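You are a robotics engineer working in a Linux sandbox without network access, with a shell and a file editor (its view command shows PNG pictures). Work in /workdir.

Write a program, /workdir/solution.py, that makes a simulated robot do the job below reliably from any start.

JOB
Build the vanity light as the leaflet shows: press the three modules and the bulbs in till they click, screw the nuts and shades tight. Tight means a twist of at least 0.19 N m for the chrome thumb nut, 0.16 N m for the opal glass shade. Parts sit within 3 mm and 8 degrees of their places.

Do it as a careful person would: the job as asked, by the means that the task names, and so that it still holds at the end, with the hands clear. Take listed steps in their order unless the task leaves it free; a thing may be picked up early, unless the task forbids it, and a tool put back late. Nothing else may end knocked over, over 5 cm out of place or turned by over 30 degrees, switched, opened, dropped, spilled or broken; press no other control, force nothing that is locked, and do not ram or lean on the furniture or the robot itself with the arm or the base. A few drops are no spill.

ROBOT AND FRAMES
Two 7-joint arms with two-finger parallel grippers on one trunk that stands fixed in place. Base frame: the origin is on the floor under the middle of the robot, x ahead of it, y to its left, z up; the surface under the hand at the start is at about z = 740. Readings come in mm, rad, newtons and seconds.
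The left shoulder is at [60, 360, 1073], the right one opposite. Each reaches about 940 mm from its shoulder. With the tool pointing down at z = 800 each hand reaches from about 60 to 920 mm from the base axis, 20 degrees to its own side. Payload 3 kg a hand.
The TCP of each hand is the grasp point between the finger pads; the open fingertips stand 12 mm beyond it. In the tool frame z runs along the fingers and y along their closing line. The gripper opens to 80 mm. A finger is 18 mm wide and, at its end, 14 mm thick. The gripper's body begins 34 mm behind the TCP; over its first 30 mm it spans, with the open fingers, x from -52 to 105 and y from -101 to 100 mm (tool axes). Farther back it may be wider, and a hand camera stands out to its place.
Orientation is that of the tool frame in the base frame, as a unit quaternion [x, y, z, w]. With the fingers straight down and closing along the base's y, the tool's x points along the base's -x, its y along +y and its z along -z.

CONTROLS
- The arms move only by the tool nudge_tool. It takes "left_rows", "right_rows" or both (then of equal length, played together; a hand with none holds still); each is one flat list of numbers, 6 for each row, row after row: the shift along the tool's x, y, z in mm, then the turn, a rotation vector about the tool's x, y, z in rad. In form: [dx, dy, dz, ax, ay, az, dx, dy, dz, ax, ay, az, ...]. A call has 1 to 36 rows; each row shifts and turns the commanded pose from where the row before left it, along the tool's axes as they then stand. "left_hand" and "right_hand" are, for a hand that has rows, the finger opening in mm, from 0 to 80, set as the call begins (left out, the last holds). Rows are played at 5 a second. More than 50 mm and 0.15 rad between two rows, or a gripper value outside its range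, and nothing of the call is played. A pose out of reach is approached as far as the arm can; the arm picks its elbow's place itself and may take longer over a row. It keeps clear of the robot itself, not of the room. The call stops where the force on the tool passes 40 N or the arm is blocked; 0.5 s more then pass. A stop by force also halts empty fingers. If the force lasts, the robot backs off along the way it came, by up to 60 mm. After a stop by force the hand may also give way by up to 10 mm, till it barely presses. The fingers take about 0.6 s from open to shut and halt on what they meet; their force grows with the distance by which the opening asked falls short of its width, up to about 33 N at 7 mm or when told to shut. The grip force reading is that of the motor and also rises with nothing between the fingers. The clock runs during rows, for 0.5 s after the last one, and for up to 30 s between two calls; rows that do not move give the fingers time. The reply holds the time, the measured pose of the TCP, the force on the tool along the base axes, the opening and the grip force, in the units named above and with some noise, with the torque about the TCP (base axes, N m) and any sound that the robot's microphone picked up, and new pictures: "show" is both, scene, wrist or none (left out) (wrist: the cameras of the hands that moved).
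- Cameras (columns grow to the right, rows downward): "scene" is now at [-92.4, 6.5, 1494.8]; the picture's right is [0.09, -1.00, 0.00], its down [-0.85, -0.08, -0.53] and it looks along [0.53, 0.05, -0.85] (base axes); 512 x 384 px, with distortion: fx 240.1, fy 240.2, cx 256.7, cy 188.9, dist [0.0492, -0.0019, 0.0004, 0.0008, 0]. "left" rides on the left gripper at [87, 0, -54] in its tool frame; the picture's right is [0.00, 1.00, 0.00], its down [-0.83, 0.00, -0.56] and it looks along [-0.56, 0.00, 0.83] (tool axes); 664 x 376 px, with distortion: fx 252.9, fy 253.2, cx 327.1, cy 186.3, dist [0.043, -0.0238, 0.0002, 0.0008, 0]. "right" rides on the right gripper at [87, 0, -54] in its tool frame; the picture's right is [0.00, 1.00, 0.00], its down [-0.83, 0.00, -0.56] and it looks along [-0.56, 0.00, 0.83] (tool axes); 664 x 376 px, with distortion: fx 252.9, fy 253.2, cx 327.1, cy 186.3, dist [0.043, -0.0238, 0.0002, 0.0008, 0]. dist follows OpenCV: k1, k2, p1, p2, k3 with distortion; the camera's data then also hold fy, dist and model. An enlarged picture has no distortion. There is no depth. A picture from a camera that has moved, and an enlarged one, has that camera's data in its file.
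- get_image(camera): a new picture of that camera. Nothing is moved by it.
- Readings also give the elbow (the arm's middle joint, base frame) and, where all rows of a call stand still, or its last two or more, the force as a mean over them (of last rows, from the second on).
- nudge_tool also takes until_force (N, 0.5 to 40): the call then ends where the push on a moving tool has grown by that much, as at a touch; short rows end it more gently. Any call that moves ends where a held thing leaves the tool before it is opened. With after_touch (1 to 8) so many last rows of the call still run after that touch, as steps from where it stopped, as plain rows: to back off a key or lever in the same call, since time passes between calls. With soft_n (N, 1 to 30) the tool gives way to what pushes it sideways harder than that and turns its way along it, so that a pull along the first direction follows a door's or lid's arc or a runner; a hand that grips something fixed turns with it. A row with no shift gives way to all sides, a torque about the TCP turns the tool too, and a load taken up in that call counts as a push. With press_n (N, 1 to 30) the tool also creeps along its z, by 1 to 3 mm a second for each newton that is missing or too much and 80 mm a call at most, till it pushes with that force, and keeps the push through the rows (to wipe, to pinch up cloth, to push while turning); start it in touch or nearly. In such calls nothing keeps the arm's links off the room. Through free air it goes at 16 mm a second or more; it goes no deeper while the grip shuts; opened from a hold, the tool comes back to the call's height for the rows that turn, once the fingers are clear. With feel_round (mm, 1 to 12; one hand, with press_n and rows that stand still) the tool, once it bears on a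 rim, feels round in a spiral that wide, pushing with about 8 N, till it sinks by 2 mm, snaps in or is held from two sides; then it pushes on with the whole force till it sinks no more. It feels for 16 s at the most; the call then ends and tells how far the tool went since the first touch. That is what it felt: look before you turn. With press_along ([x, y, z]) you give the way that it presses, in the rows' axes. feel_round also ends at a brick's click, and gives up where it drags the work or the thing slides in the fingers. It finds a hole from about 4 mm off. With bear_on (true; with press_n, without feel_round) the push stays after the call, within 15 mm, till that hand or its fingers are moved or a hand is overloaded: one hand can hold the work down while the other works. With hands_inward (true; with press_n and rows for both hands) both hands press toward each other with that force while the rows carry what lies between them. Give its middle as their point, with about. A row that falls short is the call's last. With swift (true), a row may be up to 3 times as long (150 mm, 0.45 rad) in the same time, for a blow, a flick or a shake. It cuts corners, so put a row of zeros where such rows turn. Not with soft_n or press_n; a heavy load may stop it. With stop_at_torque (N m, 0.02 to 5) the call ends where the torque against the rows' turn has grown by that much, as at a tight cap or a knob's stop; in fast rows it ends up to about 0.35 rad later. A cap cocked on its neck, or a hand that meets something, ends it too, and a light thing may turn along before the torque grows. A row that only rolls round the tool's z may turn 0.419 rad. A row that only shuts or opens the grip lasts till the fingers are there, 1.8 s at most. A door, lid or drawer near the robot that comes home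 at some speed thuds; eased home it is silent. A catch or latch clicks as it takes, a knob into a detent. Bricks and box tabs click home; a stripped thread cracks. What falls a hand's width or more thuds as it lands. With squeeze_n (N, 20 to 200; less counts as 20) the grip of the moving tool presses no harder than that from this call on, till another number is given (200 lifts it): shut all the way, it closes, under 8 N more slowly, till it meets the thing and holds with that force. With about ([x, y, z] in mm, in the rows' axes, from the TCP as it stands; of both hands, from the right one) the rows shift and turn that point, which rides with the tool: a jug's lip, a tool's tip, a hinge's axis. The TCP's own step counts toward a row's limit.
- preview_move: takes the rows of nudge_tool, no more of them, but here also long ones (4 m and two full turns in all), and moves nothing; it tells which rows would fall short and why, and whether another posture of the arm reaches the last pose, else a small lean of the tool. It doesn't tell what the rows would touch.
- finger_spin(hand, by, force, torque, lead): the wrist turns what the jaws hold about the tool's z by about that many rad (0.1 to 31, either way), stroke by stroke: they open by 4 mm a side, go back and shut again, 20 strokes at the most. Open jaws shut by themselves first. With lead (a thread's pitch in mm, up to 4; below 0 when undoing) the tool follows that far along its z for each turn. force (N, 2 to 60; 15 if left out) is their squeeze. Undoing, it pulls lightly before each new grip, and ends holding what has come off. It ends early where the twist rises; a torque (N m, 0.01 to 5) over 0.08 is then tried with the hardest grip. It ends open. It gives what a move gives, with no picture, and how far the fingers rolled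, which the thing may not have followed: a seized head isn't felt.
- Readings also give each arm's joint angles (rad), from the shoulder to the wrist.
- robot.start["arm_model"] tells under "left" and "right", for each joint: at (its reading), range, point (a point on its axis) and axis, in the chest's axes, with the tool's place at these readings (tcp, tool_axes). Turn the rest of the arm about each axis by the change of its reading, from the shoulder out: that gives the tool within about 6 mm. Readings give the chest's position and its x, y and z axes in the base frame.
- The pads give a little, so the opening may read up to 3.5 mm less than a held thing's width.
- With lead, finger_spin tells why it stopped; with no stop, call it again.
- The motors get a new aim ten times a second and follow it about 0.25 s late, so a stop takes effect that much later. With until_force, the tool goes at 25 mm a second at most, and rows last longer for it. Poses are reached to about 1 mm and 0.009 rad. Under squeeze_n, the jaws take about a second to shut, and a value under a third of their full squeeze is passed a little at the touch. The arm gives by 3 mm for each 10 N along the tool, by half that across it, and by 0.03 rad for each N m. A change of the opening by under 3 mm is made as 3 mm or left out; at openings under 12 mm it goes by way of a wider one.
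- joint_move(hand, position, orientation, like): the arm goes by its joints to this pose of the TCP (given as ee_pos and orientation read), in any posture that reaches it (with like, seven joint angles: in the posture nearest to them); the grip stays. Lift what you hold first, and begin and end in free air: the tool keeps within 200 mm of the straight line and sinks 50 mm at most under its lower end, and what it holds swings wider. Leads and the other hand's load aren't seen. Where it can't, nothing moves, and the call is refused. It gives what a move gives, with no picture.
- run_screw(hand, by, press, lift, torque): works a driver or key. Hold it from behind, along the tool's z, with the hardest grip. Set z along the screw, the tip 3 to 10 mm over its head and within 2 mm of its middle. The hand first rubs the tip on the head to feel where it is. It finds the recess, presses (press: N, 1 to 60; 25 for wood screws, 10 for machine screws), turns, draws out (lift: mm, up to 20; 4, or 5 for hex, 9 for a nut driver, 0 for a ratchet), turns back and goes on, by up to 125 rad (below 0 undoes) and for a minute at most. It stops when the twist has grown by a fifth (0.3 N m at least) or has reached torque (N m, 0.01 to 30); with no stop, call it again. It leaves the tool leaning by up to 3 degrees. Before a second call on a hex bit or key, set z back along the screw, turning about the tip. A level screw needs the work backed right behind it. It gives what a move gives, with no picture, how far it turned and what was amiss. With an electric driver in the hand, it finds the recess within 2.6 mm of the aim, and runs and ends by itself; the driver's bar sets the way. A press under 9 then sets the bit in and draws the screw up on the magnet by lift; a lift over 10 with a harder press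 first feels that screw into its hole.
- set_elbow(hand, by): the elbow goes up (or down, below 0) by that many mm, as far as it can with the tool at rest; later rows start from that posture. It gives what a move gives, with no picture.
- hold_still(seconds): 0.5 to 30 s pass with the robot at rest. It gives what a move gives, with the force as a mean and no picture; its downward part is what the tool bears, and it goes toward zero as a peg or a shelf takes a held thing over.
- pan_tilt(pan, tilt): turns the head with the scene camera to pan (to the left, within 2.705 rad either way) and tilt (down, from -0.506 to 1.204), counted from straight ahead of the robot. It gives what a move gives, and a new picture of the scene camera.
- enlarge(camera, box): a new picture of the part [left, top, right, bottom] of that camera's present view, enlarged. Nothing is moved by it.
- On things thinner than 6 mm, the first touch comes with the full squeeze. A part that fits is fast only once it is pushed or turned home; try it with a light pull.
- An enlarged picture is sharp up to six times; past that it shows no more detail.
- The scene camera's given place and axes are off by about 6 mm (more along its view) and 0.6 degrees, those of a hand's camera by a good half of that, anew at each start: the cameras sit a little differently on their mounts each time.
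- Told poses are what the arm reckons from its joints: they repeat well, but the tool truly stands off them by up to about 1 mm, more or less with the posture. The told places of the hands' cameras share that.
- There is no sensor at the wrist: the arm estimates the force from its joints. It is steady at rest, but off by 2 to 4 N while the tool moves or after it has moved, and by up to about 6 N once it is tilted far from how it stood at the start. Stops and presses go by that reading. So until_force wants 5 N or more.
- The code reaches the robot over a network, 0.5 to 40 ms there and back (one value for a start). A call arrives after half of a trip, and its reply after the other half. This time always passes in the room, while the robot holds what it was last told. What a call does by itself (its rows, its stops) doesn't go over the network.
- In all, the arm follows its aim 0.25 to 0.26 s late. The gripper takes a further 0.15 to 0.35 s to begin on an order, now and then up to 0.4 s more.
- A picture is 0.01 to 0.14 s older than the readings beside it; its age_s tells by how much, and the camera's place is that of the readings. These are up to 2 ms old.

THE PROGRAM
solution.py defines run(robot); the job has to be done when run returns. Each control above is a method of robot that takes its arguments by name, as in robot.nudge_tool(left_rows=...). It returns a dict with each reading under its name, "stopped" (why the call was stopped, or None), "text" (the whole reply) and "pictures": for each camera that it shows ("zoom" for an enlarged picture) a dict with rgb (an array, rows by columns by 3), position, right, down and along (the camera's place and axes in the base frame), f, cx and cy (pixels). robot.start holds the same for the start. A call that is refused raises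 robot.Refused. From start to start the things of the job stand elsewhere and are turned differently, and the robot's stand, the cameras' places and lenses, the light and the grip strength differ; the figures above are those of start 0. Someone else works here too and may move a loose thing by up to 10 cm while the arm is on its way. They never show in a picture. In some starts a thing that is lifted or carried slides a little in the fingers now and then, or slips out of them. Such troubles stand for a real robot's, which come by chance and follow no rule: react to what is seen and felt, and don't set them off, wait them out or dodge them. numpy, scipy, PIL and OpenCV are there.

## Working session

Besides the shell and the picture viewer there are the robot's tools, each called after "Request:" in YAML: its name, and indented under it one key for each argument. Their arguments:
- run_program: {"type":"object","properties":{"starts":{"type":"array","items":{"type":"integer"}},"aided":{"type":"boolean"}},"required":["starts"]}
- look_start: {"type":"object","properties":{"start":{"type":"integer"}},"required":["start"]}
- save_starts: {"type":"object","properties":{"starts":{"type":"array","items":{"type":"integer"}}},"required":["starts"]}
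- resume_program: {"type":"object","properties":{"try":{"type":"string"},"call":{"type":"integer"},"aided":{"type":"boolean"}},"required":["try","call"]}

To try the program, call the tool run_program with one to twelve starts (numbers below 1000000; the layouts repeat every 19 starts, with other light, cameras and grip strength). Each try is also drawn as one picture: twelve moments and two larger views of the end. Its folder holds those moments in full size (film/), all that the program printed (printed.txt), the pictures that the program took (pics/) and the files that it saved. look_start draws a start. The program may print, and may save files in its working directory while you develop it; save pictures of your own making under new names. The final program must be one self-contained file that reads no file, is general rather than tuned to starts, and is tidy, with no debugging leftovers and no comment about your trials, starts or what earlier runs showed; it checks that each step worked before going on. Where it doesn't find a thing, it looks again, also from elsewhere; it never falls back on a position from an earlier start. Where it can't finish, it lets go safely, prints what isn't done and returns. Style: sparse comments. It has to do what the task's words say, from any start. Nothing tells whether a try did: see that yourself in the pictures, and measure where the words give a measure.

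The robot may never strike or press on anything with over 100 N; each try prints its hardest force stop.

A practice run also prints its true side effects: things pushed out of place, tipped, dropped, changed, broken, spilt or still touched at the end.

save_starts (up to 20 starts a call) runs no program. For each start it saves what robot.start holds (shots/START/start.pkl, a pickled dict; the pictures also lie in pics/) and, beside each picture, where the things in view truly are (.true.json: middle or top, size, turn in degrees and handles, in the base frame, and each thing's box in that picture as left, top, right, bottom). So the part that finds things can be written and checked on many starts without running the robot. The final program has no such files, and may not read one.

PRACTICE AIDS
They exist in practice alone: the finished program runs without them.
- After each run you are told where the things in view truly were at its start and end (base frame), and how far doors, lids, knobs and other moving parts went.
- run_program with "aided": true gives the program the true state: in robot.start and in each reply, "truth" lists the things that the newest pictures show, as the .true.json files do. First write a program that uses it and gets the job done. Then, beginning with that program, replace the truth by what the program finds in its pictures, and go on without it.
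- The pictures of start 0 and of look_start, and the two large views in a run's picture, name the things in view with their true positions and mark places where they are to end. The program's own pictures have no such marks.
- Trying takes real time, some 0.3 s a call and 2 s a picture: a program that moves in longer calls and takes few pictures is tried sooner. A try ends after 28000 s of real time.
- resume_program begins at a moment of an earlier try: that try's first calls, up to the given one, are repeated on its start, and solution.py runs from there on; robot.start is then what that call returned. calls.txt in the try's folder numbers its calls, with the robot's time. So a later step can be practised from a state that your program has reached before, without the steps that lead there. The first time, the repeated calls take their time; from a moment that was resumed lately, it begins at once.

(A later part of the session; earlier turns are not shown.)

```bash
cd /workdir/dev; cat p3_bench.py; cat x1.py x2.py; cat wrap.py
```

```text
# ---------------------------------------------------------------- the table

MARGINS = (2, 4, 6, 10, 16, 24)
TENT_SLOPE, TENT_HEIGHT, WALL_HEIGHT = 3.2, 275, 2000
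PEDESTALS = [lathe((0, 100), (TABLE + 450, 100)) + (60, y, 0) for y in (-360, 360)]


def disc_kernel(radius):
    size = 2 * round(radius / CELL) + 1
    return cv2.getStructuringElement(cv2.MORPH_ELLIPSE, (size, size))


def morph(mask, operation, radius):
    return cv2.morphologyEx(np.uint8(mask), operation, disc_kernel(radius)) > 0


def cell_index(points):
    return tuple(np.clip(cell_of(points).round().astype(int), 0, np.array(GRID) - 1).T)


def footprint(points):
    mask = np.zeros(GRID, np.uint8)
    cv2.fillConvexPoly(mask, hull(cell_of(points)[:, ::-1]).round().astype(np.int32), 1)
    return mask > 0


class Relief:
    """The heights of all that stands on the table, grown sideways by several margins."""

    def __init__(self, heights):
        self.heights = heights
        self.grown = {margin: cv2.dilate(heights, disc_kernel(margin)) for margin in MARGINS}

    def clearance(self, points, margin):
        heights = self.grown[margin][cell_index(points)]
        return float(np.min(points[:, 2] - TABLE - heights - (heights > 0) * min(margin / 2, 6)))

    def room(self, points):
        """The widest margin that the points keep."""
        kept = 0
        for margin in MARGINS:
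            if self.clearance(points, margin) < 1:
                break
            kept = margin
        return kept


class Bench:
    """What is known of the table: the lamp, the loose parts, and the heights of everything else."""

    def __init__(self):
        self.lamp, self.covered, self.open_sockets = None, False, list(SOCKETS)
        self.posts = [(along, 13, SOCKET_TOP) for along in SOCKETS] + [(along, 4, STUD_TOP) for along in STUDS]
        self.things, self.wanted = [], {kind: COUNTS.get(kind, 1) for kind in FORMS if kind not in ("base", "lamp")}
        self.top, self.stale, self.lamp_astray = np.zeros(GRID, bool), True, True
        self.clutter, self.tall = np.zeros(GRID, np.float32), np.zeros(GRID, bool)

    def lamp_blocks(self, margin=0.0):
        if self.lamp is None:
            return []
        slabs = [(220, 35, TABLE + 6), (210, 28, COVER_TOP) if self.covered else (130, 18, TABLE + 13)]
        shapes = [block((-a - margin, a + margin), (-b - margin, b + margin), (TABLE, top)) for a, b, top in slabs]
        shapes += [lathe((TABLE, r + margin), (top, r + margin)) + (along, 0, 0) for along, r, top in self.posts]
        return [shape @ turn([0, 0, self.lamp.yaw]).T + at_height(self.lamp.pos, 0) for shape in shapes]

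    def relief(self, without=None):
        """All but one thing. Once that has proved hard to grip, unrecognised blotches are left out too."""
        depth = np.cumsum(cv2.dilate(np.uint8(self.tall), np.ones((1, 41), np.uint8)), 0, np.float32) * CELL
        tent = np.minimum(15 + TENT_SLOPE * depth, TENT_HEIGHT)
        bold = without is not None and without.failures > 1
        heights = np.where(self.tall, tent, self.clutter * (self.clutter < 50) if bold else self.clutter)
        if self.top.any():
            beside, behind = ~self.top.any(0), np.flatnonzero(self.top.any(1))[-1] + 10
            heights[:, beside] = heights[behind:] = WALL_HEIGHT
        for body in PEDESTALS + self.lamp_blocks() + [t.body() for t in self.things if t is not without]:
            heights = np.maximum(heights, footprint(body) * np.float32(body[:, 2].max() - TABLE))
        return Relief(heights)

    def read_view(self, view):
        """The cells that a view shows as bare, as oak rack, as taken by something unknown, or hides by known things."""
        unknown = view.valid.copy()
        for body in self.lamp_blocks(4) + [t.body(4) for t in self.things]:
            view.fill(unknown, body, 0)
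        unknown *= cv2.GaussianBlur(view.glaring * (1 - unknown), (0, 0), 16) < 0.02
        images = (view.map("table") * view.valid, view.map("oak") * unknown,
                  (1 - view.map("table")) * unknown, view.valid - unknown)
        return [view.flat(image, TABLE + 2) > 0.6 for image in images]

    @staticmethod
    def levels(oak, taken):
        oak = morph(morph(oak, cv2.MORPH_OPEN, 2), cv2.MORPH_CLOSE, 7)
        other = taken & ~morph(oak, cv2.MORPH_DILATE, 4)
        unknown = morph(other, cv2.MORPH_OPEN, 7) | morph(other & ~morph(oak, cv2.MORPH_DILATE, 12), cv2.MORPH_OPEN, 4)
        return np.float32(np.select([unknown, morph(oak, cv2.MORPH_ERODE, 10), oak], [55, 26, 5.5], 0))

    def chart(self, views):
        """Maps the whole table from views that cover it."""
        bare, oak, taken, _ = np.any([self.read_view(view) for view in views], 0)
        self.top = footprint(np.argwhere(morph(bare, cv2.MORPH_OPEN, 10)) * CELL + CORNER)
        self.clutter = self.levels(oak & ~bare, taken & ~bare) * morph(self.top, cv2.MORPH_ERODE, 8)
        _, labels = cv2.connectedComponents(np.uint8(self.clutter > 50))
        wide = morph(self.clutter > 50, cv2.MORPH_OPEN, 44)
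        self.tall = np.isin(labels, labels[wide]) & morph(wide, cv2.MORPH_DILATE, 100)

    def refresh(self, view, point, radius):
        """Maps the table anew around a point."""
        bare, oak, taken, known = self.read_view(view)
        near = footprint(lathe((0, radius)) + point) & morph(self.top, cv2.MORPH_ERODE, 8)
        near &= ~morph(self.tall, cv2.MORPH_DILATE, 4) & (bare | oak | taken | known)
        self.clutter[near] = self.levels(oak, taken)[near]

    def gap_to_lamp(self, thing):
        local = np.abs((thing.pos - self.lamp.pos) @ turn([0, 0, self.lamp.yaw]))
        return math.hypot(max(local[0] - SOCKETS[-1], 0), local[1])

    def bears(self, points):
        return bool(self.top[cell_index(points)].all())

    def free_for(self, thing):
        """Whether a sighting can be a loose part: on the table, and not a piece of something known."""
        if not self.top[cell_index(thing.body())].any() or self.tall[cell_index(thing.pos)]:
            return False
        return not any(other.covers(thing.pos, 3) for other in [self.lamp] + self.things)

    def list_things(self, views):
        self.things = []
        for kind, count in self.wanted.items():
            seen = [thing for view in views for thing in detect(view, kind)] if count else []
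            seen.sort(key=lambda thing: -thing.score)
            for thing in seen:
                if len(self.of_kind(kind)) < count and thing.score > 0.45 and self.free_for(thing):
                    self.things.append(thing)

    def of_kind(self, kind):
        return [thing for thing in self.things if thing.kind == kind]

    def forget(self, thing):
        self.things = [other for other in self.things if other is not thing]

    def note(self, view, kind, point, radius):
        """Replaces the parts of a kind around a point by those that the view shows; returns the nearest."""
        stale = [t for t in self.of_kind(kind) if span(t.pos, point) < radius]
        self.things = [t for t in self.things if t not in stale]
        found = []
        for thing in detect(view, kind):
            if thing.score > 0.45 and span(thing.pos, point) < radius and self.free_for(thing):
                thing.failures = sum(t.failures for t in stale if span(t.pos, thing.pos) < 25)
                self.things.append(thing)
                found.append(thing)
        return min(found, key=lambda thing: span(thing.pos, point), default=None)

    def blotches(self):
        """The middles of small things that are seen but not recognised."""
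        _, _, stats, middles = cv2.connectedComponentsWithStats(np.uint8(self.clutter > 50))
        areas = stats[:, cv2.CC_STAT_AREA] * CELL ** 2
        return [cell_place(i, j, TABLE + 10) for (j, i), area in zip(middles, areas) if 150 < area < 9000]

    def free_places(self, relief, thing):
        """Places to put a thing down, the handiest first."""
        space = cv2.distanceTransform(np.uint8(relief.heights == 0), cv2.DIST_L2, 3) * CELL
        edge = cv2.distanceTransform(np.uint8(self.top), cv2.DIST_L2, 3) * CELL
        radius = min(thing.form.size[0] / 2, 45)
        places = []
        for i, j in product(range(0, GRID[0], 15), range(0, GRID[1], 15)):
            if space[i, j] > radius + 18 and edge[i, j] > radius + 40:
                place = cell_place(i, j, TABLE)
                cost = 0.2 * span(place, thing.pos) + 0.1 * span(place, self.lamp.pos)
                places.append((cost - min(space[i, j], 80) - 0.5 * min(edge[i, j], 130), place))
        return [place for _, place in sorted(places, key=lambda entry: entry[0])]

def EXTRA(job):
    import random
    seed=int(abs(job.arms[0].actual.pos[0])*10); rnd=random.Random(seed)
    if seed%2: return
    log('PRINT stress run')
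    line_up=Job.line_up; done=set()
    def lu(s,arm,along,z,turns,*a):
        key=(arm.load.thing.kind,along)
        if key not in done and key[0] not in('cover',) and rnd.random()<0.35:
            done.add(key); lamp=s.bench.lamp
            for _ in range(20):
                p=lamp.point(along+rnd.uniform(-50,50),0)+rnd.uniform(-25,25)*heading(lamp.yaw+90)
                pose=Pose(p,arm.pose.yaw); pose=pose.raised(TABLE+(140 if key[0] in('bulb','shade') else 95)+(30 if key[0]=='shade' else 0)-pose.world(hand_points(40,arm.load))[:,2].min())
                if arm.ease(pose)>10:
                    s.travel(arm,[pose]); l=arm.load; arm.load=None; arm.grip(70)
                    raise Trouble(f'TEST drop of {key}')
        done.add(key)
        return line_up(s,arm,along,z,turns,*a)
    Job.line_up=lu

def EXTRA(job):
    import random
    rnd=random.Random(SEED)
    hover=Job.hover
    def hv(s,arm,along,z,turns,**k):
        seat=hover(s,arm,along,z,turns,**k)
        if arm.load.thing.kind!='ring': return seat
        d=heading(rnd.uniform(0,360))*rnd.uniform(3,6)
        arm.creep(replace(seat,pos=seat.pos+d).raised(20),2); arm.load=None; arm.grip(55); arm.go(arm.pose.raised(40))
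        log('PRINT offset',d,near_lamp('ring'))
        ok=s.seal(arm,along); log('PRINT sealed',ok,near_lamp('ring'))
        if not ok: s.sealed.append(along)
        s.carried=None
        raise Trouble('test')
    Job.hover=hv
SEED=1


# ======== development wrapper
import pickle, time, traceback, os
np.set_printoptions(precision=1, suppress=True, linewidth=200)
NAME={'base':'base','cover':'cover','ring':'ring','module':'dimmer','carrier':'fuse','block':'terminal','nut':'nut','bulb':'bulb','shade':'shade'}
class G: n=0; t=0; truth=[]; views=[]; f=None; job=None; tag=[]
def log(*a):
    print(f"[{G.n} t{G.t:.0f}]",*a,file=G.f); G.f.flush()
def true(kind,p,far=1e9):
    c=[t for t in G.truth if NAME.get(t['name'].split()[-1])==kind and math.dist(t['centre'],p)<far]
    return min(c,key=lambda t:math.dist(t['centre'],p)) if c else None
class Proxy:
    def __init__(s,r): s._r=r; s.start=r.start; s.Refused=r.Refused
    def __getattr__(s,name):
        def call(**k):
            G.n+=1
            try: r=getattr(s._r,name)(**k)
            except s._r.Refused as e:
                log('  . REFUSED',name,str(e)[:200]); raise
            if 'truth' in r: G.truth=r['truth']['things'] if isinstance(r['truth'],dict) else r['truth']
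            if name=='preview_move':
                if 'every row is in reach' not in r['text']: log('  . preview',r['text'][:160].replace('\n',' '))
            elif name=='enlarge': G.pic=r['pictures']['zoom']
            elif 't' in r:
                G.t=r['t']; h=k.get('hand') or ('left' if 'left_rows' in k else 'right')
                o={a:b for a,b in k.items() if not a.endswith('rows') and a!='hand'}
                x={a:b for a,b in r.items() if not a.startswith(('left_','right_','chest','head','stops so','left joints','right joints','stopped in')) and a not in('t','text','pictures','stopped','truth')}
                log('  .',h[0],name[:6],r[h+'_ee_pos'],'F',r[h+'_force'],'g',r[h+'_finger_gap'],r[h+'_grip_force'],'q',np.array(r[h+'_joint angles']),(o or '') if name!='joint_move' else '',(r['stopped'] or '')[-70:],x or '')
            return r
        return call
def hook(cls,name,after=None,before=None):
    f=getattr(cls,name)
    def g(*a,**k):
        if before: before(*a,**k)
        G.tag.append(name)
        try: r=f(*a,**k)
        finally: G.tag.pop()
        if after: after(r,*a,**k)
        return r
    setattr(cls,name,g)
def d_thing(t):
    if t is None: return 'NONE'
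    s=f"{t.kind} {t.form.rest}{'' if t.face_up else ' DOWN'} {t.pos} yaw {t.yaw:.1f} sc {t.score:.2f}"; u=true(t.kind,t.pos,60)
    return s+(f" err {t.pos-u['centre']} {wrap(t.yaw-u['yaw'],180) if t.form.period else 0:.1f}" if u else '')
def d_pose(p): return f"{p.pos} y{p.yaw:.0f} t{p.tilt:.0f}"
def a_snap(v,arm,point,zoom,show_load=False):
    l=arm.load
    G.views.append(dict(n=G.n,pic={k:x for k,x in G.pic.items() if k!='rgb'},mount=arm.mount.copy(),green=arm.green,pose=arm.sensed(),gap=arm.gap,tag=list(G.tag),point=np.array(point),truth=G.truth,hand=arm.name,
        load=l and (l.thing.kind,l.thing.form.rest,l.offset,l.axes),lamp=G.job.bench.lamp and (G.job.bench.lamp.pos,G.job.bench.lamp.yaw),jpg=cv2.imencode('.png',G.pic['rgb'])[1] if 0 else None))
    inhand(arm)
def inhand(arm):
    l=arm.load
    if l:
        pos,axes=arm.sensed(); u=true(l.thing.kind,pos+axes@l.offset,40)
        if u:
            e=l.offset-(u['centre']-pos)@axes
            log('  inhand',l.thing.kind,'err',e,'tilt',u['tilt'],'yaw',round(wrap(u['yaw']-arm.actual.yaw,180),1),'SLID' if np.abs(e).max()>2.3 else '')
hook(Arm,'snap',a_snap)
hook(Cell,'sight',lambda r,s,arm,*a:log('sight',arm.name,d_thing(r)))
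hook(Cell,'choose',lambda p,s,*a:log('plan',p.arm.name,d_pose(p.grip),'open',p.opening,'room',p.room,'ease',round(p.arm.ease(p.grip)),'->',p.place and d_pose(p.place)))
hook(Cell,'pick',lambda r,s,t,p:log('picked',t.kind,'gap',p.arm.gap,p.arm.read('grip_force'),'offset',p.arm.load.offset))
def a_lamp(r,s,*a,**k):
    l=s.bench.lamp; u=true('base',l.pos); log('lamp',l.pos[:2],round(l.yaw,2),'true',u and (u['centre'],u['yaw']))
hook(Cell,'measure_lamp',a_lamp); hook(Cell,'calibrate',lambda r,s,arm:log('mount',arm.name,arm.mount,s.bench.lamp.pos,s.bench.lamp.yaw))
hook(Cell,'survey',lambda r,s:log('survey','; '.join(f"{t.kind[:3]}{t.pos[:2].astype(int)}{t.score:.2f}" for t in s.bench.things)))
_lower=Job.lower
Job.lower=staticmethod(lambda arm,seat,*a:_lower(arm,seat,*a) or inhand(arm) or log('touch',arm.name,arm.load.thing.kind if arm.load else f'ring {arm.gap}','off',arm.actual.pos-seat.pos,'dyaw',round(arm.actual.yaw-seat.yaw,2),'yaw',round(seat.yaw)))
hook(Arm,'feel',lambda r,arm,*a:log('feel',arm.reply.get(f'the {arm.name} tool went since the first touch'),arm.reply['stopped'],arm.sounds))
hook(Arm,'press',lambda r,arm,*a:log('press',r,arm.actual.pos,arm.sounds))
hook(Arm,'spin',lambda r,arm,*a:log('spin',r,arm.actual.pos,arm.reply['stopped'],arm.reply.get('heard')))
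hook(Arm,'wring',lambda r,arm,*a:log('wring',round(r,2),arm.actual.pos,arm.reply.get('heard')))
hook(Job,'probe',lambda r,s,arm,p,o:log('probe',round(r-p[2],1),near_lamp('ring') if o==33 else ''))
for nm in ('hand_over','read_label','put_down','recover','overview','clear_lamp'): hook(Job if nm in('hand_over','recover','clear_lamp') else Cell,nm)
hook(Cell,'shove',lambda r,s,t,*a:log('PRINT shove',d_thing(t)))
hook(Job,'rub',lambda r,s,arm,p:log('PRINT rub'))
def wrapf(name):
    f=globals()[name]
    def g(*a,**k):
        r=f(*a,**k); log(name,*(np.round(x,2) for x in (r if isinstance(r,tuple) else (r,)))); return r
    globals()[name]=g
wrapf('print_on'); wrapf('measure_bulb')
def near_lamp(kind):
    lamp=G.job.bench.lamp
    return [(np.round((np.array(u['centre'])-lamp.pos)@turn([0,0,lamp.yaw])).astype(int).tolist(),u['tilt']) for u in G.truth if NAME.get(u['name'].split()[-1])==kind and lamp.covers(np.array(u['centre']),35)]
hook(Cell,'stray',lambda t,s,kind:log('stray',d_thing(t),'| true',near_lamp(kind)))
_attempt=Job.attempt
def attempt(s,step,*a,**k):
    nm=f"{getattr(getattr(step,'func',step),'__name__','')}{getattr(step,'args','')}"
    log('=====',nm,'cpu',round(time.process_time()))
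    robots=[a_.robot for a_ in s.arms]
    for a_ in s.arms: a_.robot=None
    try: pickle.dump(s.__dict__ if 0 else dump(s),open(f'state_{G.n}.pkl','wb'))
    except Exception as e: log('nopickle',e)
    for a_,r in zip(s.arms,robots): a_.robot=r
    return _attempt(s,step,*a,**k)
def th2(t): return t and (t.kind,FORMS[t.kind].index(t.form),t.pos,t.yaw,t.score,t.face_up)
def th3(x): return x and Thing(FORMS[x[0]][x[1]],*x[2:])
def dump(s):
    import zlib
    b=dict(s.bench.__dict__); b['lamp']=th2(b['lamp']); b['things']=[th2(t) for t in b['things']]
    return zlib.compress(pickle.dumps(dict(bench=b,arms=[{k:getattr(a,k) for k in('mount','calibrated','green','lens','frame')} for a in s.arms],job={k:v for k,v in s.__dict__.items() if k not in('arms','bench','steps','reference','missed')})))
Job.attempt=attempt
_print=print
def print(*a,**k):
    if 'file' not in k and G.f: log('PRINT',*a)
    _print(*a,**k)
def run(robot):
    G.f=open('log.txt','w'); p=Proxy(robot)
    try:
        if RESUME:
            import zlib,base64
            st=pickle.loads(zlib.decompress(base64.b64decode(RESUME)))
            p.start=dict(robot.start); p.start['pictures']={h:dict(a['lens'],rgb=np.zeros((*a['frame'][::-1],3))) for h,a in zip(('left','right'),st['arms'])}
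            if 'left_ee_pos' not in p.start: p.start.update({k:v for k,v in robot.hold_still(seconds=0.5).items() if k!='pictures'})
        job=G.job=Job(p)
        if RESUME:
            job.bench.__dict__.update(st['bench']); job.bench.lamp_astray=False; job.bench.lamp=th3(job.bench.lamp); job.bench.things=[th3(t) for t in job.bench.things]; job.__dict__.update(st['job'])
            for a,d in zip(job.arms,st['arms']): a.__dict__.update(d)
        steps=job.steps(); left=dict(job.bench.wanted); keep=[]
        for k,f in reversed(steps):
            if left[k]>0: keep.insert(0,(k,f)); left[k]-=1
        job.steps=lambda:[(k,f) for k,f in keep if not ONLY or k in ONLY]
        if 'EXTRA' in globals(): EXTRA(job)
        job.build()
    except Exception:
        log(traceback.format_exc()[-900:]); _print(traceback.format_exc()[-200:])
    finally:
        log('END cpu',round(time.process_time())); pickle.dump(G.views,open('views.pkl','wb'))
```

```bash
cd /workdir/dev; W=170 ./D 028_start42 19 33; echo ...; W=170 ./D 028_start42 76 90; ls /workdir/runs/028_start42 /workdir/runs/028_start42/pics | head -60
```

```text
[19 t882]   . r [649.7, -167.5, 784.3] F [-1.9, -0.2, -0.7] g 35.2 4.3 q [ 0.3  0.7  0.   1.9 -0.   0.6 -0.7]   
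[19 t882] picked ring gap 35.2 4.3 offset [ 0.3 -0.   5.6]
[20 t883]   . r [649.6, -167.4, 846.9] F [-1.9, 0.9, -1.4] g 35.1 3.6 q [ 0.3  0.5  0.   1.9 -0.   0.7 -0.7]   
[21 t885]   . r joint_ [543.8, -249.6, 846.6] F [-0.5, 0.4, 2.5] g 34.9 2.9 q [ 0.2  0.3 -0.   2.4 -0.   0.5  0.3]   
[22 t886]   . r [544.3, -249.8, 821.2] F [-1.7, 0.8, 0.3] g 34.9 2.7 q [ 0.2  0.3 -0.   2.4  0.   0.4  0.3]   
[23 t889]   . r [547.7, -246.0, 808.1] F [-2.8, -0.3, -1.0] g 34.9 3.8 q [ 0.2  0.4 -0.   2.4  0.   0.4  0.3] {'until_force': 7.0} TOUCH 
[24 t891]   . r [547.5, -246.1, 809.0] F [-2.4, -0.5, -1.1] g 54.9 0.0 q [ 0.2  0.4 -0.   2.4  0.   0.4  0.3] {'right_hand': 55.0}  
[25 t892]   . r [547.1, -245.9, 848.4] F [-1.5, 1.1, 1.6] g 54.9 0.0 q [ 0.2  0.3 -0.   2.4  0.   0.5  0.3]   
[25 t892] PRINT offset [3.7 4.1 0. ] [([-145, -3, 52], 47)]
[26 t893]   . r [544.7, -250.2, 848.2] F [-0.3, 2.0, 1.5] g 32.9 0.0 q [ 0.2  0.3 -0.   2.4  0.   0.5  0.3] {'right_hand': 33.0}  
[27 t896]   . r [543.6, -249.5, 802.8] F [-1.6, 0.3, 0.5] g 33.0 0.4 q [ 0.2  0.4 -0.   2.4  0.   0.4  0.3] {'until_force': 7.0}  
[28 t897]   . r [543.9, -249.0, 800.0] F [-2.5, 2.7, -0.3] g 33.1 0.9 q [ 0.2  0.4 -0.   2.4  0.   0.4  0.3] {'until_force': 7.0} TOUCH 
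[29 t898]   . r [542.6, -249.8, 835.4] F [-1.7, 0.2, -0.2] g 32.9 0.1 q [ 0.2  0.3 -0.   2.4  0.   0.4  0.3]   
[29 t898] probe 4.0 [([-144, 0, 52], 48)]
[29 t898] PRINT sealed False [([-144, 0, 52], 48)]
[29 t898] PRINT test; trying again
[29 t898] ===== fit_ring(0.0,) cpu 2
[30 t900]   . r [542.6, -249.9, 922.2] F [-1.3, 1.2, -1.6] g 32.9 0.0 q [ 0.2  0.1 -0.   2.4  0.   0.7  0.3]   
[31 t903]   . r joint_ [648.9, -31.4, 924.2] F [-3.9, 1.6, 0.6] g 32.9 0.0 q [ 0.6  0.6 -0.   1.6 -0.3  1.1 -1.1]   
[32 t904]   . r [648.7, -31.6, 865.2] F [-2.2, 1.1, 1.5] g 32.9 0.0 q [ 0.6  0.7 -0.   1.6 -0.4  1.  -1. ]   
[33 t904] sight right ring flat [674.6 -98.4 753. ] yaw 5.1 sc 0.96 err [-0.4  0.6  0. ] 0.0
[33 t904] plan right [674.6 -98.4 762.8] y20 t0 open 60.0 room 6 ease 99 -> None
...
[76 t964]   . r [550.0, 50.9, 810.5] F [-1.2, 1.0, 1.5] g 54.8 0.0 q [ 0.7  0.6  0.   1.9 -0.   0.6  0.7] {'right_hand': 55.0}  
[77 t965]   . r [549.6, 50.2, 850.0] F [-0.3, 1.8, -0.5] g 54.8 0.0 q [ 0.7  0.6  0.   1.9 -0.   0.7  0.7]   
[77 t965] PRINT offset [-4.3  0.1  0. ] [([153, 6, 52], 48), ([-7, -1, 52], 43), ([-144, -1, 52], 48)]
[78 t966]   . r [554.1, 50.9, 850.4] F [-1.9, 0.8, -0.6] g 32.9 0.0 q [ 0.7  0.6  0.   1.9 -0.   0.7  0.7] {'right_hand': 33.0}  
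[79 t968]   . r [554.0, 50.4, 816.4] F [-1.6, 0.6, 1.0] g 32.9 0.0 q [ 0.7  0.6  0.   1.8 -0.   0.7  0.7] {'until_force': 7.0} TOUCH 
[80 t970]   . r [554.0, 50.5, 852.5] F [-0.1, 1.8, 0.4] g 32.9 0.0 q [ 0.7  0.6  0.   1.9 -0.   0.7  0.7]   
[80 t970] probe 20.4 [([153, 5, 51], 47), ([-7, -1, 52], 43), ([-144, -1, 52], 48)]
[81 t973]   . r [553.9, 50.2, 842.4] F [-1.1, 2.0, 1.0] g 9.4 0.2 q [ 0.4  0.6  0.3  1.8 -0.3  0.7 -0.7] {'right_hand': 10.0}  
[82 t977]   . r [556.1, 49.2, 823.5] F [-0.2, -0.2, 3.6] g 9.6 0.2 q [ 0.4  0.7  0.3  1.8 -0.3  0.7 -0.7] {'until_force': 12} TOUCH 
[83 t980]   . r [557.2, 48.4, 817.4] F [-0.1, -0.5, 2.8] g 9.4 0.1 q [ 0.4  0.7  0.3  1.8 -0.3  0.7 -0.7] {'press_n': 8, 'feel_round': 7}  or is held from two sides {'wen
[83 t980] feel [0.7, -0.8, -5.6] stopped in row 4 (right hand): it sank and bears again, or is held from two sides []
[84 t981]   . r [553.6, 50.3, 842.1] F [-1.7, 0.8, 0.3] g 9.4 0.1 q [ 0.4  0.6  0.3  1.8 -0.3  0.7 -0.7]   
[84 t981] PRINT rub
[85 t982]   . r [553.8, 49.9, 842.2] F [-1.6, 0.8, 0.1] g 32.5 0.0 q [ 0.4  0.6  0.3  1.9 -0.3  0.7 -0.7] {'right_hand': 33.0}  
[86 t984]   . r [553.6, 49.6, 801.6] F [-0.7, 0.7, 2.8] g 32.5 0.1 q [ 0.4  0.7  0.3  1.8 -0.3  0.7 -0.7] {'until_force': 7.0}  
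[87 t986]   . r [553.8, 49.5, 801.5] F [-0.8, -0.2, 2.4] g 32.5 0.2 q [ 0.4  0.7  0.3  1.8 -0.3  0.7 -0.7] {'until_force': 7.0} TOUCH 
[88 t987]   . r [553.5, 49.8, 837.4] F [-1.1, 0.9, -1.5] g 32.5 0.1 q [ 0.4  0.6  0.3  1.9 -0.3  0.7 -0.7]   
[88 t987] probe 5.5 [([148, 10, 52], 47), ([-7, -1, 52], 43), ([-144, -1, 52], 48)]
[88 t987] PRINT sealed False [([148, 10, 52], 47), ([-7, -1, 52], 43), ([-144, -1, 52], 48)]
[88 t987] PRINT test; trying again
[89 t988]   . l joint_ [399.6, 450.3, 1380.0] F [-0.6, -0.9, 1.0] g 0.0 25.0 q [-0.2 -0.5 -0.   1.8 -0.   1.9 -0.3]   
[90 t989]   . l [400.7, 449.1, 1380.0] F [-1.1, -0.4, 0.2] g 0.0 24.4 q [-0.2 -0.5 -0.   1.8 -0.   1.9 -0.3]   
/workdir/runs/028_start42:
calls.txt
film
film.png
log.txt
pics
printed.txt
solution.py
state_0.pkl
state_29.pkl
state_55.pkl
views.pkl

/workdir/runs/028_start42/pics:
410_zoom.json
410_zoom.png
414_zoom.json
414_zoom.png
415_zoom.json
415_zoom.png
418_zoom.json
418_zoom.png
437_zoom.json
437_zoom.png
441_zoom.json
441_zoom.png
442_zoom.json
442_zoom.png
445_zoom.json
445_zoom.png
464_zoom.json
464_zoom.png
468_zoom.json
468_zoom.png
469_zoom.json
469_zoom.png
472_zoom.json
472_zoom.png
```

```bash
cd /workdir/dev; cat p1_vision.py
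```

```text
# ---------------------------------------------------------------- shapes

def block(xs, ys, zs):
    return np.array([(x, y, z) for x in xs for y in ys for z in zs], float)


def solid(xs, ys, zs, pitch=14.0):
    return block(*(np.linspace(a, b, math.ceil(abs(b - a) / pitch) + 1) for a, b in (xs, ys, zs)))


def box(length, width, height):
    return block((-length / 2, length / 2), (-width / 2, width / 2), (-height / 2, height / 2))


def lathe(*profile, axis=2):
    """Points on a body of revolution, from (place along the axis, radius) pairs."""
    a = np.linspace(0, 2 * np.pi, 36, endpoint=False)
    rings = [np.c_[r * np.cos(a), r * np.sin(a), np.full(a.size, h)] for h, r in profile]
    return np.roll(np.vstack(rings), axis - 2, axis=1)


@dataclass(frozen=True, eq=False)
class Form:
    """One way in which a part rests on the table, with its x along its length."""
    kind: str
    rest: str
    size: tuple
    colour: str
    pieces: tuple
    period: float = 180.0
    lift: float = 0.0

    @cached_property
    def body(self):
        if self.period:
            return solid(*((-s / 2, s / 2) for s in self.size))
        return lathe(*((z, self.size[0] / 2) for z in (-self.size[2] / 2, self.size[2] / 2)))


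MODULES = {"dimmer": (44, 30, 20), "fuse": (34, 16, 20), "terminal": (30, 24, 18)}
MODULE_PLACES = {"dimmer": 42.0, "fuse": -42.0, "terminal": -108.0}
STUDS = (-75.0, 75.0)
SOCKETS = (-150.0, 0.0, 150.0)
SOCKET_TOP = TABLE + 57
STUD_TOP = TABLE + 51
COVER_TOP = TABLE + 36

BULB = (lathe((-27.2, 2.5), (-24.3, 6.9), (-22, 7.85), (7, 7.85), axis=0),
        lathe((6.6, 8.45), (18.3, 8.45), axis=0),
        np.vstack([block((18, end), (-thick, thick), (-wide, wide))
                   for end, thick, wide in ((26.7, 2.35, 6), (26.7, 1.85, 6.5), (27.2, 1.85, 6))]))
GLASS = ((-42.5, 27), (31, 27), (37.5, 24.3))
COLLAR = ((37, 19.5), (42.5, 19.5))
RING = lathe((-4, 22), (4, 22))


def lid(length, width, height):
    return box(length, width, height)[1::2]


def module_forms(kind, colour, shape):
    length, width, height = MODULES[kind]
    sizes = {"flat": (length, width, height), "side": (length, height, width),
             "end": (width, height, length)}
    return [Form(kind, rest, size, colour, (shape(*size),)) for rest, size in sizes.items()]


FORMS = {
    "base": [Form("base", "flat", (440, 70, 6), "white", (box(440, 70, 6),))],
    "lamp": [Form("lamp", "flat", (440, 70, 6), "grey",
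                  (np.vstack([lid(440, 70, 6), block((-210, 210), (-28, 28), (33,))]),))],
    "cover": [Form("cover", "flat", (420, 56, 30), "grey", (lid(420, 56, 30),))],
    "shade": [Form("shade", "side", (85, 54, 54), "pale", (lathe(*GLASS, axis=0), lathe(*COLLAR, axis=0)), 360),
              Form("shade", "flat", (54, 54, 85), "pale",
                   (lathe(*[(-h, r) for h, r in GLASS]),), 0)],
    "bulb": [Form("bulb", "side", (54, 16.6, 16.6), "bulb", BULB, 360)],
    "ring": [Form("ring", "flat", (44, 44, 8), "black", (RING,), 0, lift) for lift in (9, 0)],
    "terminal": module_forms("terminal", "blue", box),
    "fuse": module_forms("fuse", "red", box),
    "dimmer": module_forms("dimmer", "grey", lid),
    "nut": [Form("nut", "flat", (26, 26, 16), "grey", (lathe((5, 11), (7, 8)),), 0)],
}
COUNTS = {"shade": 3, "bulb": 3, "ring": 3, "nut": 2}


@dataclass(eq=False)
class Thing:
    form: Form
    pos: np.ndarray
    yaw: float
    score: float = 0.0
    face_up: bool = True
    failures: int = 0

    @property
    def kind(self):
        return self.form.kind

    @property
    def top(self):
        return self.pos[2] + self.form.size[2] / 2

    def body(self, margin=0.0):
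        grown = 1 + 2 * margin / np.array(self.form.size)
        return self.form.body * grown @ turn([0, 0, self.yaw]).T + self.pos

    def point(self, along, z):
        return at_height(self.pos + along * heading(self.yaw), z)

    def covers(self, point, margin=0.0):
        local = np.abs((np.asarray(point) - self.pos) @ turn([0, 0, self.yaw]))
        return bool(np.all(local[:2] < np.array(self.form.size[:2]) / 2 + margin))


# ---------------------------------------------------------------- pictures

CELL = 2.0
CORNER = np.array([100.0, -800.0])
GRID = (500, 800)


def cell_of(points):
    return (np.asarray(points)[..., :2] - CORNER) / CELL


def cell_place(i, j, z):
    return np.array([CORNER[0] + i * CELL, CORNER[1] + j * CELL, z])


def sample(image, pixels):
    uv = np.asarray(pixels, np.float32).reshape(-1, pixels.shape[-2], 2)
    return cv2.remap(image, uv, None, cv2.INTER_LINEAR).reshape(pixels.shape[:-1])


def hull(pixels):
    return cv2.convexHull(np.asarray(pixels, np.float32))


class View:
    """A picture with its camera, and its colours taken relative to the green table."""

    def __init__(self, picture, mount, green=None):
        u, _, vt = np.linalg.svd(np.c_[picture["right"], picture["down"], picture["along"]])
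        self.told = np.array(picture["position"], float), u @ vt
        self.f = float(picture["f"])
        self.centre = np.array([picture["cx"], picture["cy"]], float)
        self.remount(mount)
        rgb = cv2.GaussianBlur(picture["rgb"].astype(np.float32), (0, 0), 0.7)
        r, g, b = np.moveaxis(np.log(rgb + 4), 2, 0)
        tones = np.dstack([r - g, b - g, g])
        if green is None:
            table = (tones[..., 0] < -0.15) & (tones[..., 1] < -0.05) & (tones[..., 1] > -0.5)
        else:
            table = np.abs(tones[..., :2] - green[:2]).max(2) < 0.09
        self.green = np.median(tones[table], 0) if table.mean() > 0.05 or green is None else green
        self.red, self.blue, self.light = np.moveaxis(tones - self.green, 2, 0)
        self.glaring = np.float32(rgb.min(2) > 222)
        self.valid = np.zeros(g.shape, np.float32)
        self.valid[2:-2, 2:-2] = 1
        self.maps = {}

    def remount(self, mount):
        position, axes = self.told
        self.eye = position + axes @ mount[:3]
        self.axes = axes @ turn(mount[3:])

    def pixel(self, points):
        d = (points - self.eye) @ self.axes
        return d[..., :2] / np.maximum(d[..., 2:], 1) * self.f + self.centre

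    def ground(self, pixels, z):
        xy = (np.asarray(pixels, float) - self.centre) / self.f
        rays = xy @ self.axes[:, :2].T + self.axes[:, 2]
        return self.eye + rays * (z - self.eye[2]) / np.minimum(rays[..., 2:], -0.05)

    def scale(self, point):
        return self.f / max((point - self.eye) @ self.axes[:, 2], 1)

    def fill(self, image, points, value):
        polygon = hull(np.clip(self.pixel(points), -5000, 5000))
        cv2.fillConvexPoly(image, polygon.round().astype(np.int32), value)

    def hide(self, points):
        self.fill(self.valid, points, 0)

    def map(self, name):
        """How well each pixel fits a colour, from 0 to 1."""
        if name not in self.maps:
            self.maps[name] = self.paint(name).astype(np.float32)
        return self.maps[name]

    def paint(self, name):
        r, b, light = self.red, self.blue, self.light
        if name == "table":
            return ramp(np.hypot(r, b), 0.24, 0.08)
        if name == "grey":
            return ramp(r, 0.08, 0.27) * ramp(r, 0.62, 0.48) * ramp(b, -0.15, -0.03) * ramp(b, 0.45, 0.32)
        if name == "white":
            return self.map("grey") * ramp(light, -0.3, 0.0)
        if name == "bright":
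            return self.map("grey") * ramp(light, -0.4, 0.8)
        if name == "pale":
            return ramp(r, 0.05, 0.2) * ramp(r, 0.62, 0.48) * ramp(b, -0.2, -0.08) * ramp(b, 0.45, 0.32)
        if name == "yellow":
            return ramp(b, 0.15, -0.35) * ramp(r, 0.2, 0.3)
        if name == "bulb":
            return (ramp(r, 0.07, 0.25) * ramp(r, 0.8, 0.68) * ramp(b, 0.45, 0.32) * ramp(light, -0.6, -0.3)
                    * (1 - self.map("oak")))
        if name == "black":
            return np.maximum(self.map("grey") * ramp(light, -0.05, -0.35), ramp(light, -0.85, -1.2))
        if name == "oak":
            return ramp(r, 0.42, 0.54) * ramp(r, 1.0, 0.85) * ramp(b, -0.03, -0.13) * ramp(light, 0.55, 0.3)
        if name == "red":
            glare = ramp(r, 0.46, 0.6) * ramp(b, -0.06, 0.02) * ramp(light, -0.3, 0.0)
            return np.maximum(ramp(r, 0.3, 0.75) * ramp(b + 0.2 * r, 0.0, 0.12) * ramp(light, 0.1, -0.2), glare)
        return np.maximum(ramp(b - r, 0.12, 0.4), ramp(b - 0.3 * r, 0.06, 0.18) * ramp(light, -0.2, 0.1))

    def flat(self, image, z):
        """The image as it falls on the plane at height z, on the map's grid."""
        h, w = image.shape
        pixels = np.float32([(0, 0), (w, 0), (w, h / 2), (0, h / 2)])
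        places = self.ground(pixels, z)
        warp = cv2.getPerspectiveTransform(pixels, np.float32(cell_of(places)[:, ::-1]))
        blur = 0.35 * CELL * self.scale(places.mean(0))
        return cv2.warpPerspective(cv2.GaussianBlur(image, (0, 0), blur), warp, GRID[::-1])


def outline(view, pieces, rotation, origin, spacing):
    """Points on the silhouette of a union of convex pieces, with their normals in the picture."""
    pixels = [view.pixel(piece @ rotation.T + origin).astype(np.float32) for piece in pieces]
    orders = [cv2.convexHull(p, returnPoints=False).ravel() for p in pixels]
    points, normals = [], []
    for k, (piece, uv, order) in enumerate(zip(pieces, pixels, orders)):
        a, b = piece[order], piece[np.roll(order, -1)]
        edges = uv[np.roll(order, -1)] - uv[order]
        lengths = np.linalg.norm(edges, axis=1) + 1e-6
        ends = np.cumsum(lengths)
        steps = np.arange(spacing / 2, ends[-1], max(spacing, ends[-1] / 400))
        e = np.searchsorted(ends, steps)
        share = ((ends[e] - steps) / lengths[e])[:, None]
        on = a[e] * share + b[e] * (1 - share)
        normal = np.c_[edges[e, 1], -edges[e, 0]] / lengths[e, None]
        free = np.ones(len(on), bool)
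        for m, other in enumerate(pixels):
            if m != k:
                probes = view.pixel(on @ rotation.T + origin) + normal
                polygon = other[orders[m]]
                free &= [cv2.pointPolygonTest(polygon, (float(u), float(v)), False) < 0 for u, v in probes]
        points.append(on[free])
        normals.append(normal[free])
    return np.vstack(points), np.vstack(normals)


def fit(view, shapes, place, guess, bands, slack=10.0):
    """Moves silhouettes onto the edges of their colours.

    shapes are (colour, pieces) pairs; place(parameters) gives their rotation and origin.
    Returns the parameters and, for each shape, the shares of its edge that fit and that show.
    """
    x = np.array(guess, float)
    prior = np.diag(0.3 / np.broadcast_to(slack, x.shape))
    for band in bands:
        rotation, origin = place(x)
        rows, misses, shares = [], [], []
        for colour, pieces in shapes:
            scale = view.scale(pieces[0].mean(0) @ rotation.T + origin)
            reach = max(band * scale, 3.0)
            points, normals = outline(view, pieces, rotation, origin, max(2.0, scale))
            uv = view.pixel(points @ rotation.T + origin)
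            probes = uv[:, None] + normals[:, None] * np.linspace(-reach, reach, 16)[:, None]
            seen = sample(view.valid, probes).min(1) > 0.5
            profile = sample(view.map(colour), probes)
            inside, outside = profile[:, :8].max(1), profile[:, 8:].min(1)
            contrast = np.clip(inside - outside, 0, 1) * seen
            profile[:, :8] = np.maximum.accumulate(profile[:, 7::-1], 1)[:, ::-1]
            profile[:, 8:] = np.minimum.accumulate(profile[:, 8:], 1)
            level = (profile - outside[:, None]) / np.maximum(inside - outside, 0.05)[:, None]
            miss = (2 * np.clip(level, 0, 1).mean(1) - 1) * reach * 16 / 15 / scale
            weight = contrast ** 2 / np.sqrt(1 + (3 * miss * scale / reach) ** 2)
            slopes = []
            for step in np.eye(x.size) * 0.1:
                moved, shifted = place(x + step)
                slopes.append(((view.pixel(points @ moved.T + shifted) - uv) * normals).sum(1) / 0.1 / scale)
            rows.append(np.array(slopes).T * weight[:, None])
            misses.append(miss * weight)
            good = contrast * ramp(np.abs(miss) * scale / reach, 0.8, 0.3)
            shares.append((good.sum() / max(seen.sum(), 1), seen.mean()))
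        x += np.linalg.lstsq(np.vstack(rows + [prior]),
                             np.concatenate(misses + [prior @ (guess - x)]), rcond=None)[0]
    return x, np.array(shares)


def share_inside(view, colour, pieces, rotation, origin, but=()):
    mask = np.zeros(view.valid.shape, np.uint8)
    for group, value in ((pieces, 1), (but, 0)):
        for piece in group:
            view.fill(mask, piece @ rotation.T + origin, value)
    inside = (mask > 0) & (view.valid > 0)
    return float(view.map(colour)[inside].mean()) if inside.any() else 0.0


def resting(z):
    return lambda x: (turn([0, 0, x[2]]), np.array([x[0], x[1], z]))


def settle(view, form, pos, yaw, bands=(8, 6, 5, 3, 3, 2, 1.5, 1.2)):
    """Fits a form that rests near pos and judges how well the picture bears it out."""
    z = TABLE + form.lift + form.size[2] / 2
    x, shares = fit(view, [(form.colour, form.pieces)], resting(z), [pos[0], pos[1], yaw], bands, (10, 10, 30))
    rotation, origin = resting(z)(x)
    points, normals = outline(view, form.pieces, rotation, origin, 2.0)
    around = view.pixel(points @ rotation.T + origin) + normals * 5 * view.scale(origin)
    on_table = sample(view.map("table"), around).sum() / max(sample(view.valid, around).sum(), 1)

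    def inside(colour, *pieces):
        return share_inside(view, colour, pieces, rotation, origin)

    if form.kind == "base":
        filled = inside("white", block((-215, -180), (-30, 30), (3,)), block((180, 215), (-30, 30), (3,)))
        filled *= ramp(inside("white", block((-170, 170), (-15, 15), (3,))), 0.6, 0.4)
    elif form.kind == "ring":
        filled = ramp(inside("black", *form.pieces), 0.4, 0.6) * ramp(inside("black", lathe((0, 8))), 0.85, 0.6)
        filled *= (inside("oak", lathe((-4, 36))) > 0.03) == (form.lift > 0)
    elif form.kind == "bulb":
        filled = inside("bulb", *form.pieces) / max(on_table, 0.6)
        filled *= ramp(inside("yellow", BULB[0] * (0.8, 0.7, 0.7)) - inside("yellow", BULB[1] * (1, 0.7, 0.7)), 0, 0.15)
    elif form.kind == "shade" and form.rest == "side":
        glass = form.pieces[0] * (0.96, 0.9, 0.9)
        blotches = share_inside(view, "table", [glass], rotation, origin, [form.pieces[1] * (1, 1.15, 1.15)])
        filled = inside("pale", glass) * (0.5 + 0.5 * ramp(blotches, 0.03, 0.005))
    elif form.kind == "dimmer":
        filled = inside("grey", *form.pieces) * ramp(inside("black", *form.pieces), 0.25, 0.55)
    elif form.kind == "nut":
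        filled = inside("grey", *form.pieces) * ramp(inside("black", *form.pieces), 0.8, 0.5)
    else:
        filled = ramp(inside(form.colour, *form.pieces), 0.25, 0.65)
    whole = ramp(shares[0, 1], *((0.3, 0.8) if form.size[0] > 200 else (0.55, 0.95)))
    return Thing(form, origin, wrap(x[2]), float(shares[0, 0] * filled * whole * ramp(on_table, 0.15, 0.4)))


def stencil(form, yaw):
    """The cells that a form fills, and those around it."""
    length, width = np.array(form.size[:2]) * (0.85 if form.kind in ("nut", "bulb") else 1)
    n = int(math.hypot(length, width) / 2 / CELL) + 7
    i, j = np.mgrid[-n:n + 1, -n:n + 1] * CELL
    c, s, _ = heading(yaw)
    u, v = np.abs(i * c + j * s), np.abs(j * c - i * s)
    out = np.maximum(u - length / 2, v - width / 2) if form.period else np.hypot(u, v) - length / 2
    inner, outer = out < -1, (out > 3) & (out < 11)
    if form.kind in ("base", "ring"):
        hole = (u < 172) & (v < 22) if form.kind == "base" else np.hypot(u, v) < 12
        inner, outer = inner & ~hole, outer | hole
    return [np.float32(m / m.sum()) for m in (inner, outer)]


def detect(view, kind):
    """Things of one kind that the view shows, best first."""
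    forms = FORMS[kind]
    first = forms[0]
    z = TABLE + first.lift + first.size[2] * (1 if kind in ("cover", "base", "lamp", "nut", "dimmer") else 0.5)
    valid = view.flat(view.valid, z)
    colour = view.flat(view.map(first.colour) * view.valid, z)
    if colour.sum() < 20:
        return []
    j0, i0, w, h = cv2.boundingRect(np.uint8(valid > 0.5))
    valid, colour = valid[i0:i0 + h, j0:j0 + w], colour[i0:i0 + h, j0:j0 + w]
    yaws = np.arange(0, 180, 3 if first.size[0] > 200 else 20) if first.period else [0]
    scores = []
    for yaw in yaws:
        (inner, seen), (outer, around) = [
            [cv2.filter2D(image, -1, k, borderType=cv2.BORDER_CONSTANT) for image in (colour, valid)]
            for k in stencil(first, yaw)]
        scores.append(inner / np.maximum(seen, 0.8) - outer / np.maximum(around, 0.3))
    best, which = np.max(scores, 0), np.argmax(scores, 0)
    found = []
    for _ in range(2 * COUNTS.get(kind, 1) + 2):
        i, j = np.unravel_index(best.argmax(), best.shape)
        if best[i, j] < 0.25:
            break
        cv2.circle(best, (int(j), int(i)), int(max(first.size[0] * 0.6, 22) / CELL), 0, -1)
        pos, yaw = cell_place(i0 + i, j0 + j, z), yaws[which[i, j]]
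        tries = [settle(view, form, pos, yaw + extra) for form in forms
                 for extra in ((0,) if not form.period or form.size[0] > 200 else
                               (0, 180) if form.period == 360 else (0, 45, 90, 135))]
        thing = max(tries, key=lambda t: t.score)
        if thing.score > 0.35 and all(span(thing.pos, t.pos) > 12 for t in found):
            found.append(thing)
    return sorted(found, key=lambda t: -t.score)


def find_disc(view, guess, reach=9.0):
    """The white top of the socket near guess, or None."""
    disc = lathe((0, 11.5))
    steps = np.arange(-reach, reach + 0.1, 1.5)
    centres = guess + block(steps, steps, (0,))
    inner, outer = (view.pixel(centres[:, None] + disc * k) for k in (0.85, 1.12))
    white = view.map("bright") * view.valid
    start = centres[np.argmax((sample(white, inner) - sample(white, outer) * 1.0).mean(1))]
    x, shares = fit(view, [("bright", (disc,))], lambda x: (np.eye(3), at_height(x, guess[2])),
                    start[:2], (2, 1.5, 1, 0.8))
    return at_height(x, guess[2]) if shares[0, 0] > 0.25 and shares[0, 1] > 0.7 else None


def find_sockets(view, lamp, sockets, along, reach):
    """The lamp as the tops of its open sockets place it, most exactly at along; or None."""
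    discs = [(u, find_disc(view, lamp.point(u, SOCKET_TOP), reach)) for u in sockets]
    discs = [(u, disc) for u, disc in discs if disc is not None]
    for count in range(len(discs), min(2, len(sockets)) - 1, -1):
        for some in combinations(discs, count):
            yaw = bearing(some[-1][1] - some[0][1]) if count > 1 else lamp.yaw
            middles = np.array([disc - u * heading(yaw) for u, disc in some])
            if np.ptp(middles, axis=0).max() < 2:
                middle = np.average(middles, 0, [1 / (abs(u - along) + 40) for u, _ in some])
                return replace(lamp, pos=at_height(middle, lamp.pos[2]), yaw=yaw)
    return None


def calibrate(views, base):
    """The camera's true seat on the hand and the base's place, from the socket tops in several views."""
    x = np.r_[np.zeros(6), base.pos[:2], base.yaw, 0]

    def socket(x, along):
        return at_height(x[6:8], SOCKET_TOP + x[9]) + along * heading(x[8])

    def misses(x, sights):
        out = [x[:3] / 30, x[3:6] / 3, [x[9] / 3]]
        for view in views:
            view.remount(x[:6])
        for view, along, pixel in sights:
            out.append((view.ground(pixel, SOCKET_TOP + x[9]) - socket(x, along))[:2])
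        return np.concatenate(out)

    for reach in (15, 4.5, 3):
        discs = [(view, along, find_disc(view, socket(x, along), reach)) for view in views for along in SOCKETS]
        sights = [(view, along, view.pixel(disc)) for view, along, disc in discs if disc is not None]
        x = least_squares(misses, x, args=(sights,), loss="soft_l1", f_scale=0.3).x
    errors = np.linalg.norm(misses(x, sights)[7:].reshape(-1, 2), axis=1)
    if (errors < 0.8).sum() < 8:
        raise Trouble("the sockets were not seen well enough to calibrate the camera")
    return x[:6], replace(base, pos=at_height(x[6:8], base.pos[2]), yaw=x[8])


def red_frame(views, base):
    """How much red the views show where the fuse's frame would be."""
    frame = [block((-20, 20), (-11, 11), (0,))]
    return sum(share_inside(view, "red", frame, turn([0, 0, base.yaw]), base.point(MODULE_PLACES["fuse"], TABLE + 12))
               for view in views)


def print_on(view, centre, across, up):
    """How much print stands out on a face."""
    u, v = np.meshgrid(np.linspace(-0.8, 0.8, 60), np.linspace(-0.6, 0.6, 24))
    light = sample(view.light, view.pixel(centre + u[..., None] * across + v[..., None] * up))
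    return np.percentile(light, 95) - np.percentile(light, 35)


def measure_bulb(view, pose, load):
    """A held bulb's middle, pitch and roll about the tool's x."""
    def place(x):
        return pose.axes @ turn([0, x[2], 0]) @ turn([x[3], 0, 0]), pose.world(np.array([x[0], x[4], x[1]]))

    def crispness(roll):
        rotation, origin = place(np.r_[x[:3], roll, x[4]])
        face = block((26.9,), np.linspace(-3, 3, 45), np.linspace(-5, 5, 40)).reshape(45, 40, 3)
        return np.sum(np.diff(sample(view.light, view.pixel(face @ rotation.T + origin)).mean(1)) ** 2)

    fits = [fit(view, [("bulb", BULB)], place, [load.offset[0], load.offset[2], 0, roll, 0],
                (3, 2, 1.5, 1, 0.7, 0.5), (3, 2, 4, 40, 1)) for roll in range(-75, 100, 30)]
    x, shares = max(fits, key=lambda f: f[1][0, 0])
    roll = max(x[3] + np.arange(-9, 9.1, 0.5), key=crispness)
    return np.array([x[0], 0, x[1]]), x[2], wrap(roll, 180), shares[0, 0]


def changes(before, then, view, lamp, level):
    """The pixels in which a view of the lamp differs from an earlier one, taken when it stood at then."""
    points = view.ground(np.dstack(np.indices(view.valid.shape)[::-1]), level)
    earlier = before.pixel((points - lamp.pos) @ turn([0, 0, lamp.yaw - then.yaw]) + then.pos)
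    changed = np.zeros(view.valid.shape, bool)
    for tone, slack in (("red", 0.1), ("blue", 0.1), ("light", 0.15)):
        old, new = sample(getattr(before, tone), earlier), getattr(view, tone)
        changed |= (new > cv2.dilate(old, None) + slack) | (new < cv2.erode(old, None) - slack)
    changed &= (view.valid > 0) & (sample(before.valid, earlier) > 0.9)
    return cv2.morphologyEx(np.uint8(changed), cv2.MORPH_OPEN, np.ones((3, 3), np.uint8))


def find_stray(view, changed, kind, level, within):
    """The part, resting at a level within some area, that best accounts for the changed pixels; or None."""
    count, labels = cv2.connectedComponents(cv2.dilate(changed, None, iterations=5))
    found = []
    for label in range(1, count):
        blob = np.zeros_like(changed)
        cv2.fillConvexPoly(blob, hull(np.argwhere(changed * (labels == label))[:, ::-1]).astype(np.int32), 1)
        middle = np.argwhere(blob).mean(0)[::-1]
        for form in FORMS[kind]:
            for yaw in range(0, 180, 3 if form.size[0] > 200 else 15) if form.period else [0]:
                thing = Thing(form, view.ground(middle, level + form.size[2] / 2), yaw)
                if within(thing.pos):
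                    shape = np.zeros_like(changed)
                    view.fill(shape, thing.body(), 1)
                    found.append(replace(thing, score=(shape & blob).sum() / (shape | blob).sum()))
    return max((thing for thing in found if thing.score > 0.3), key=lambda thing: thing.score, default=None)
```

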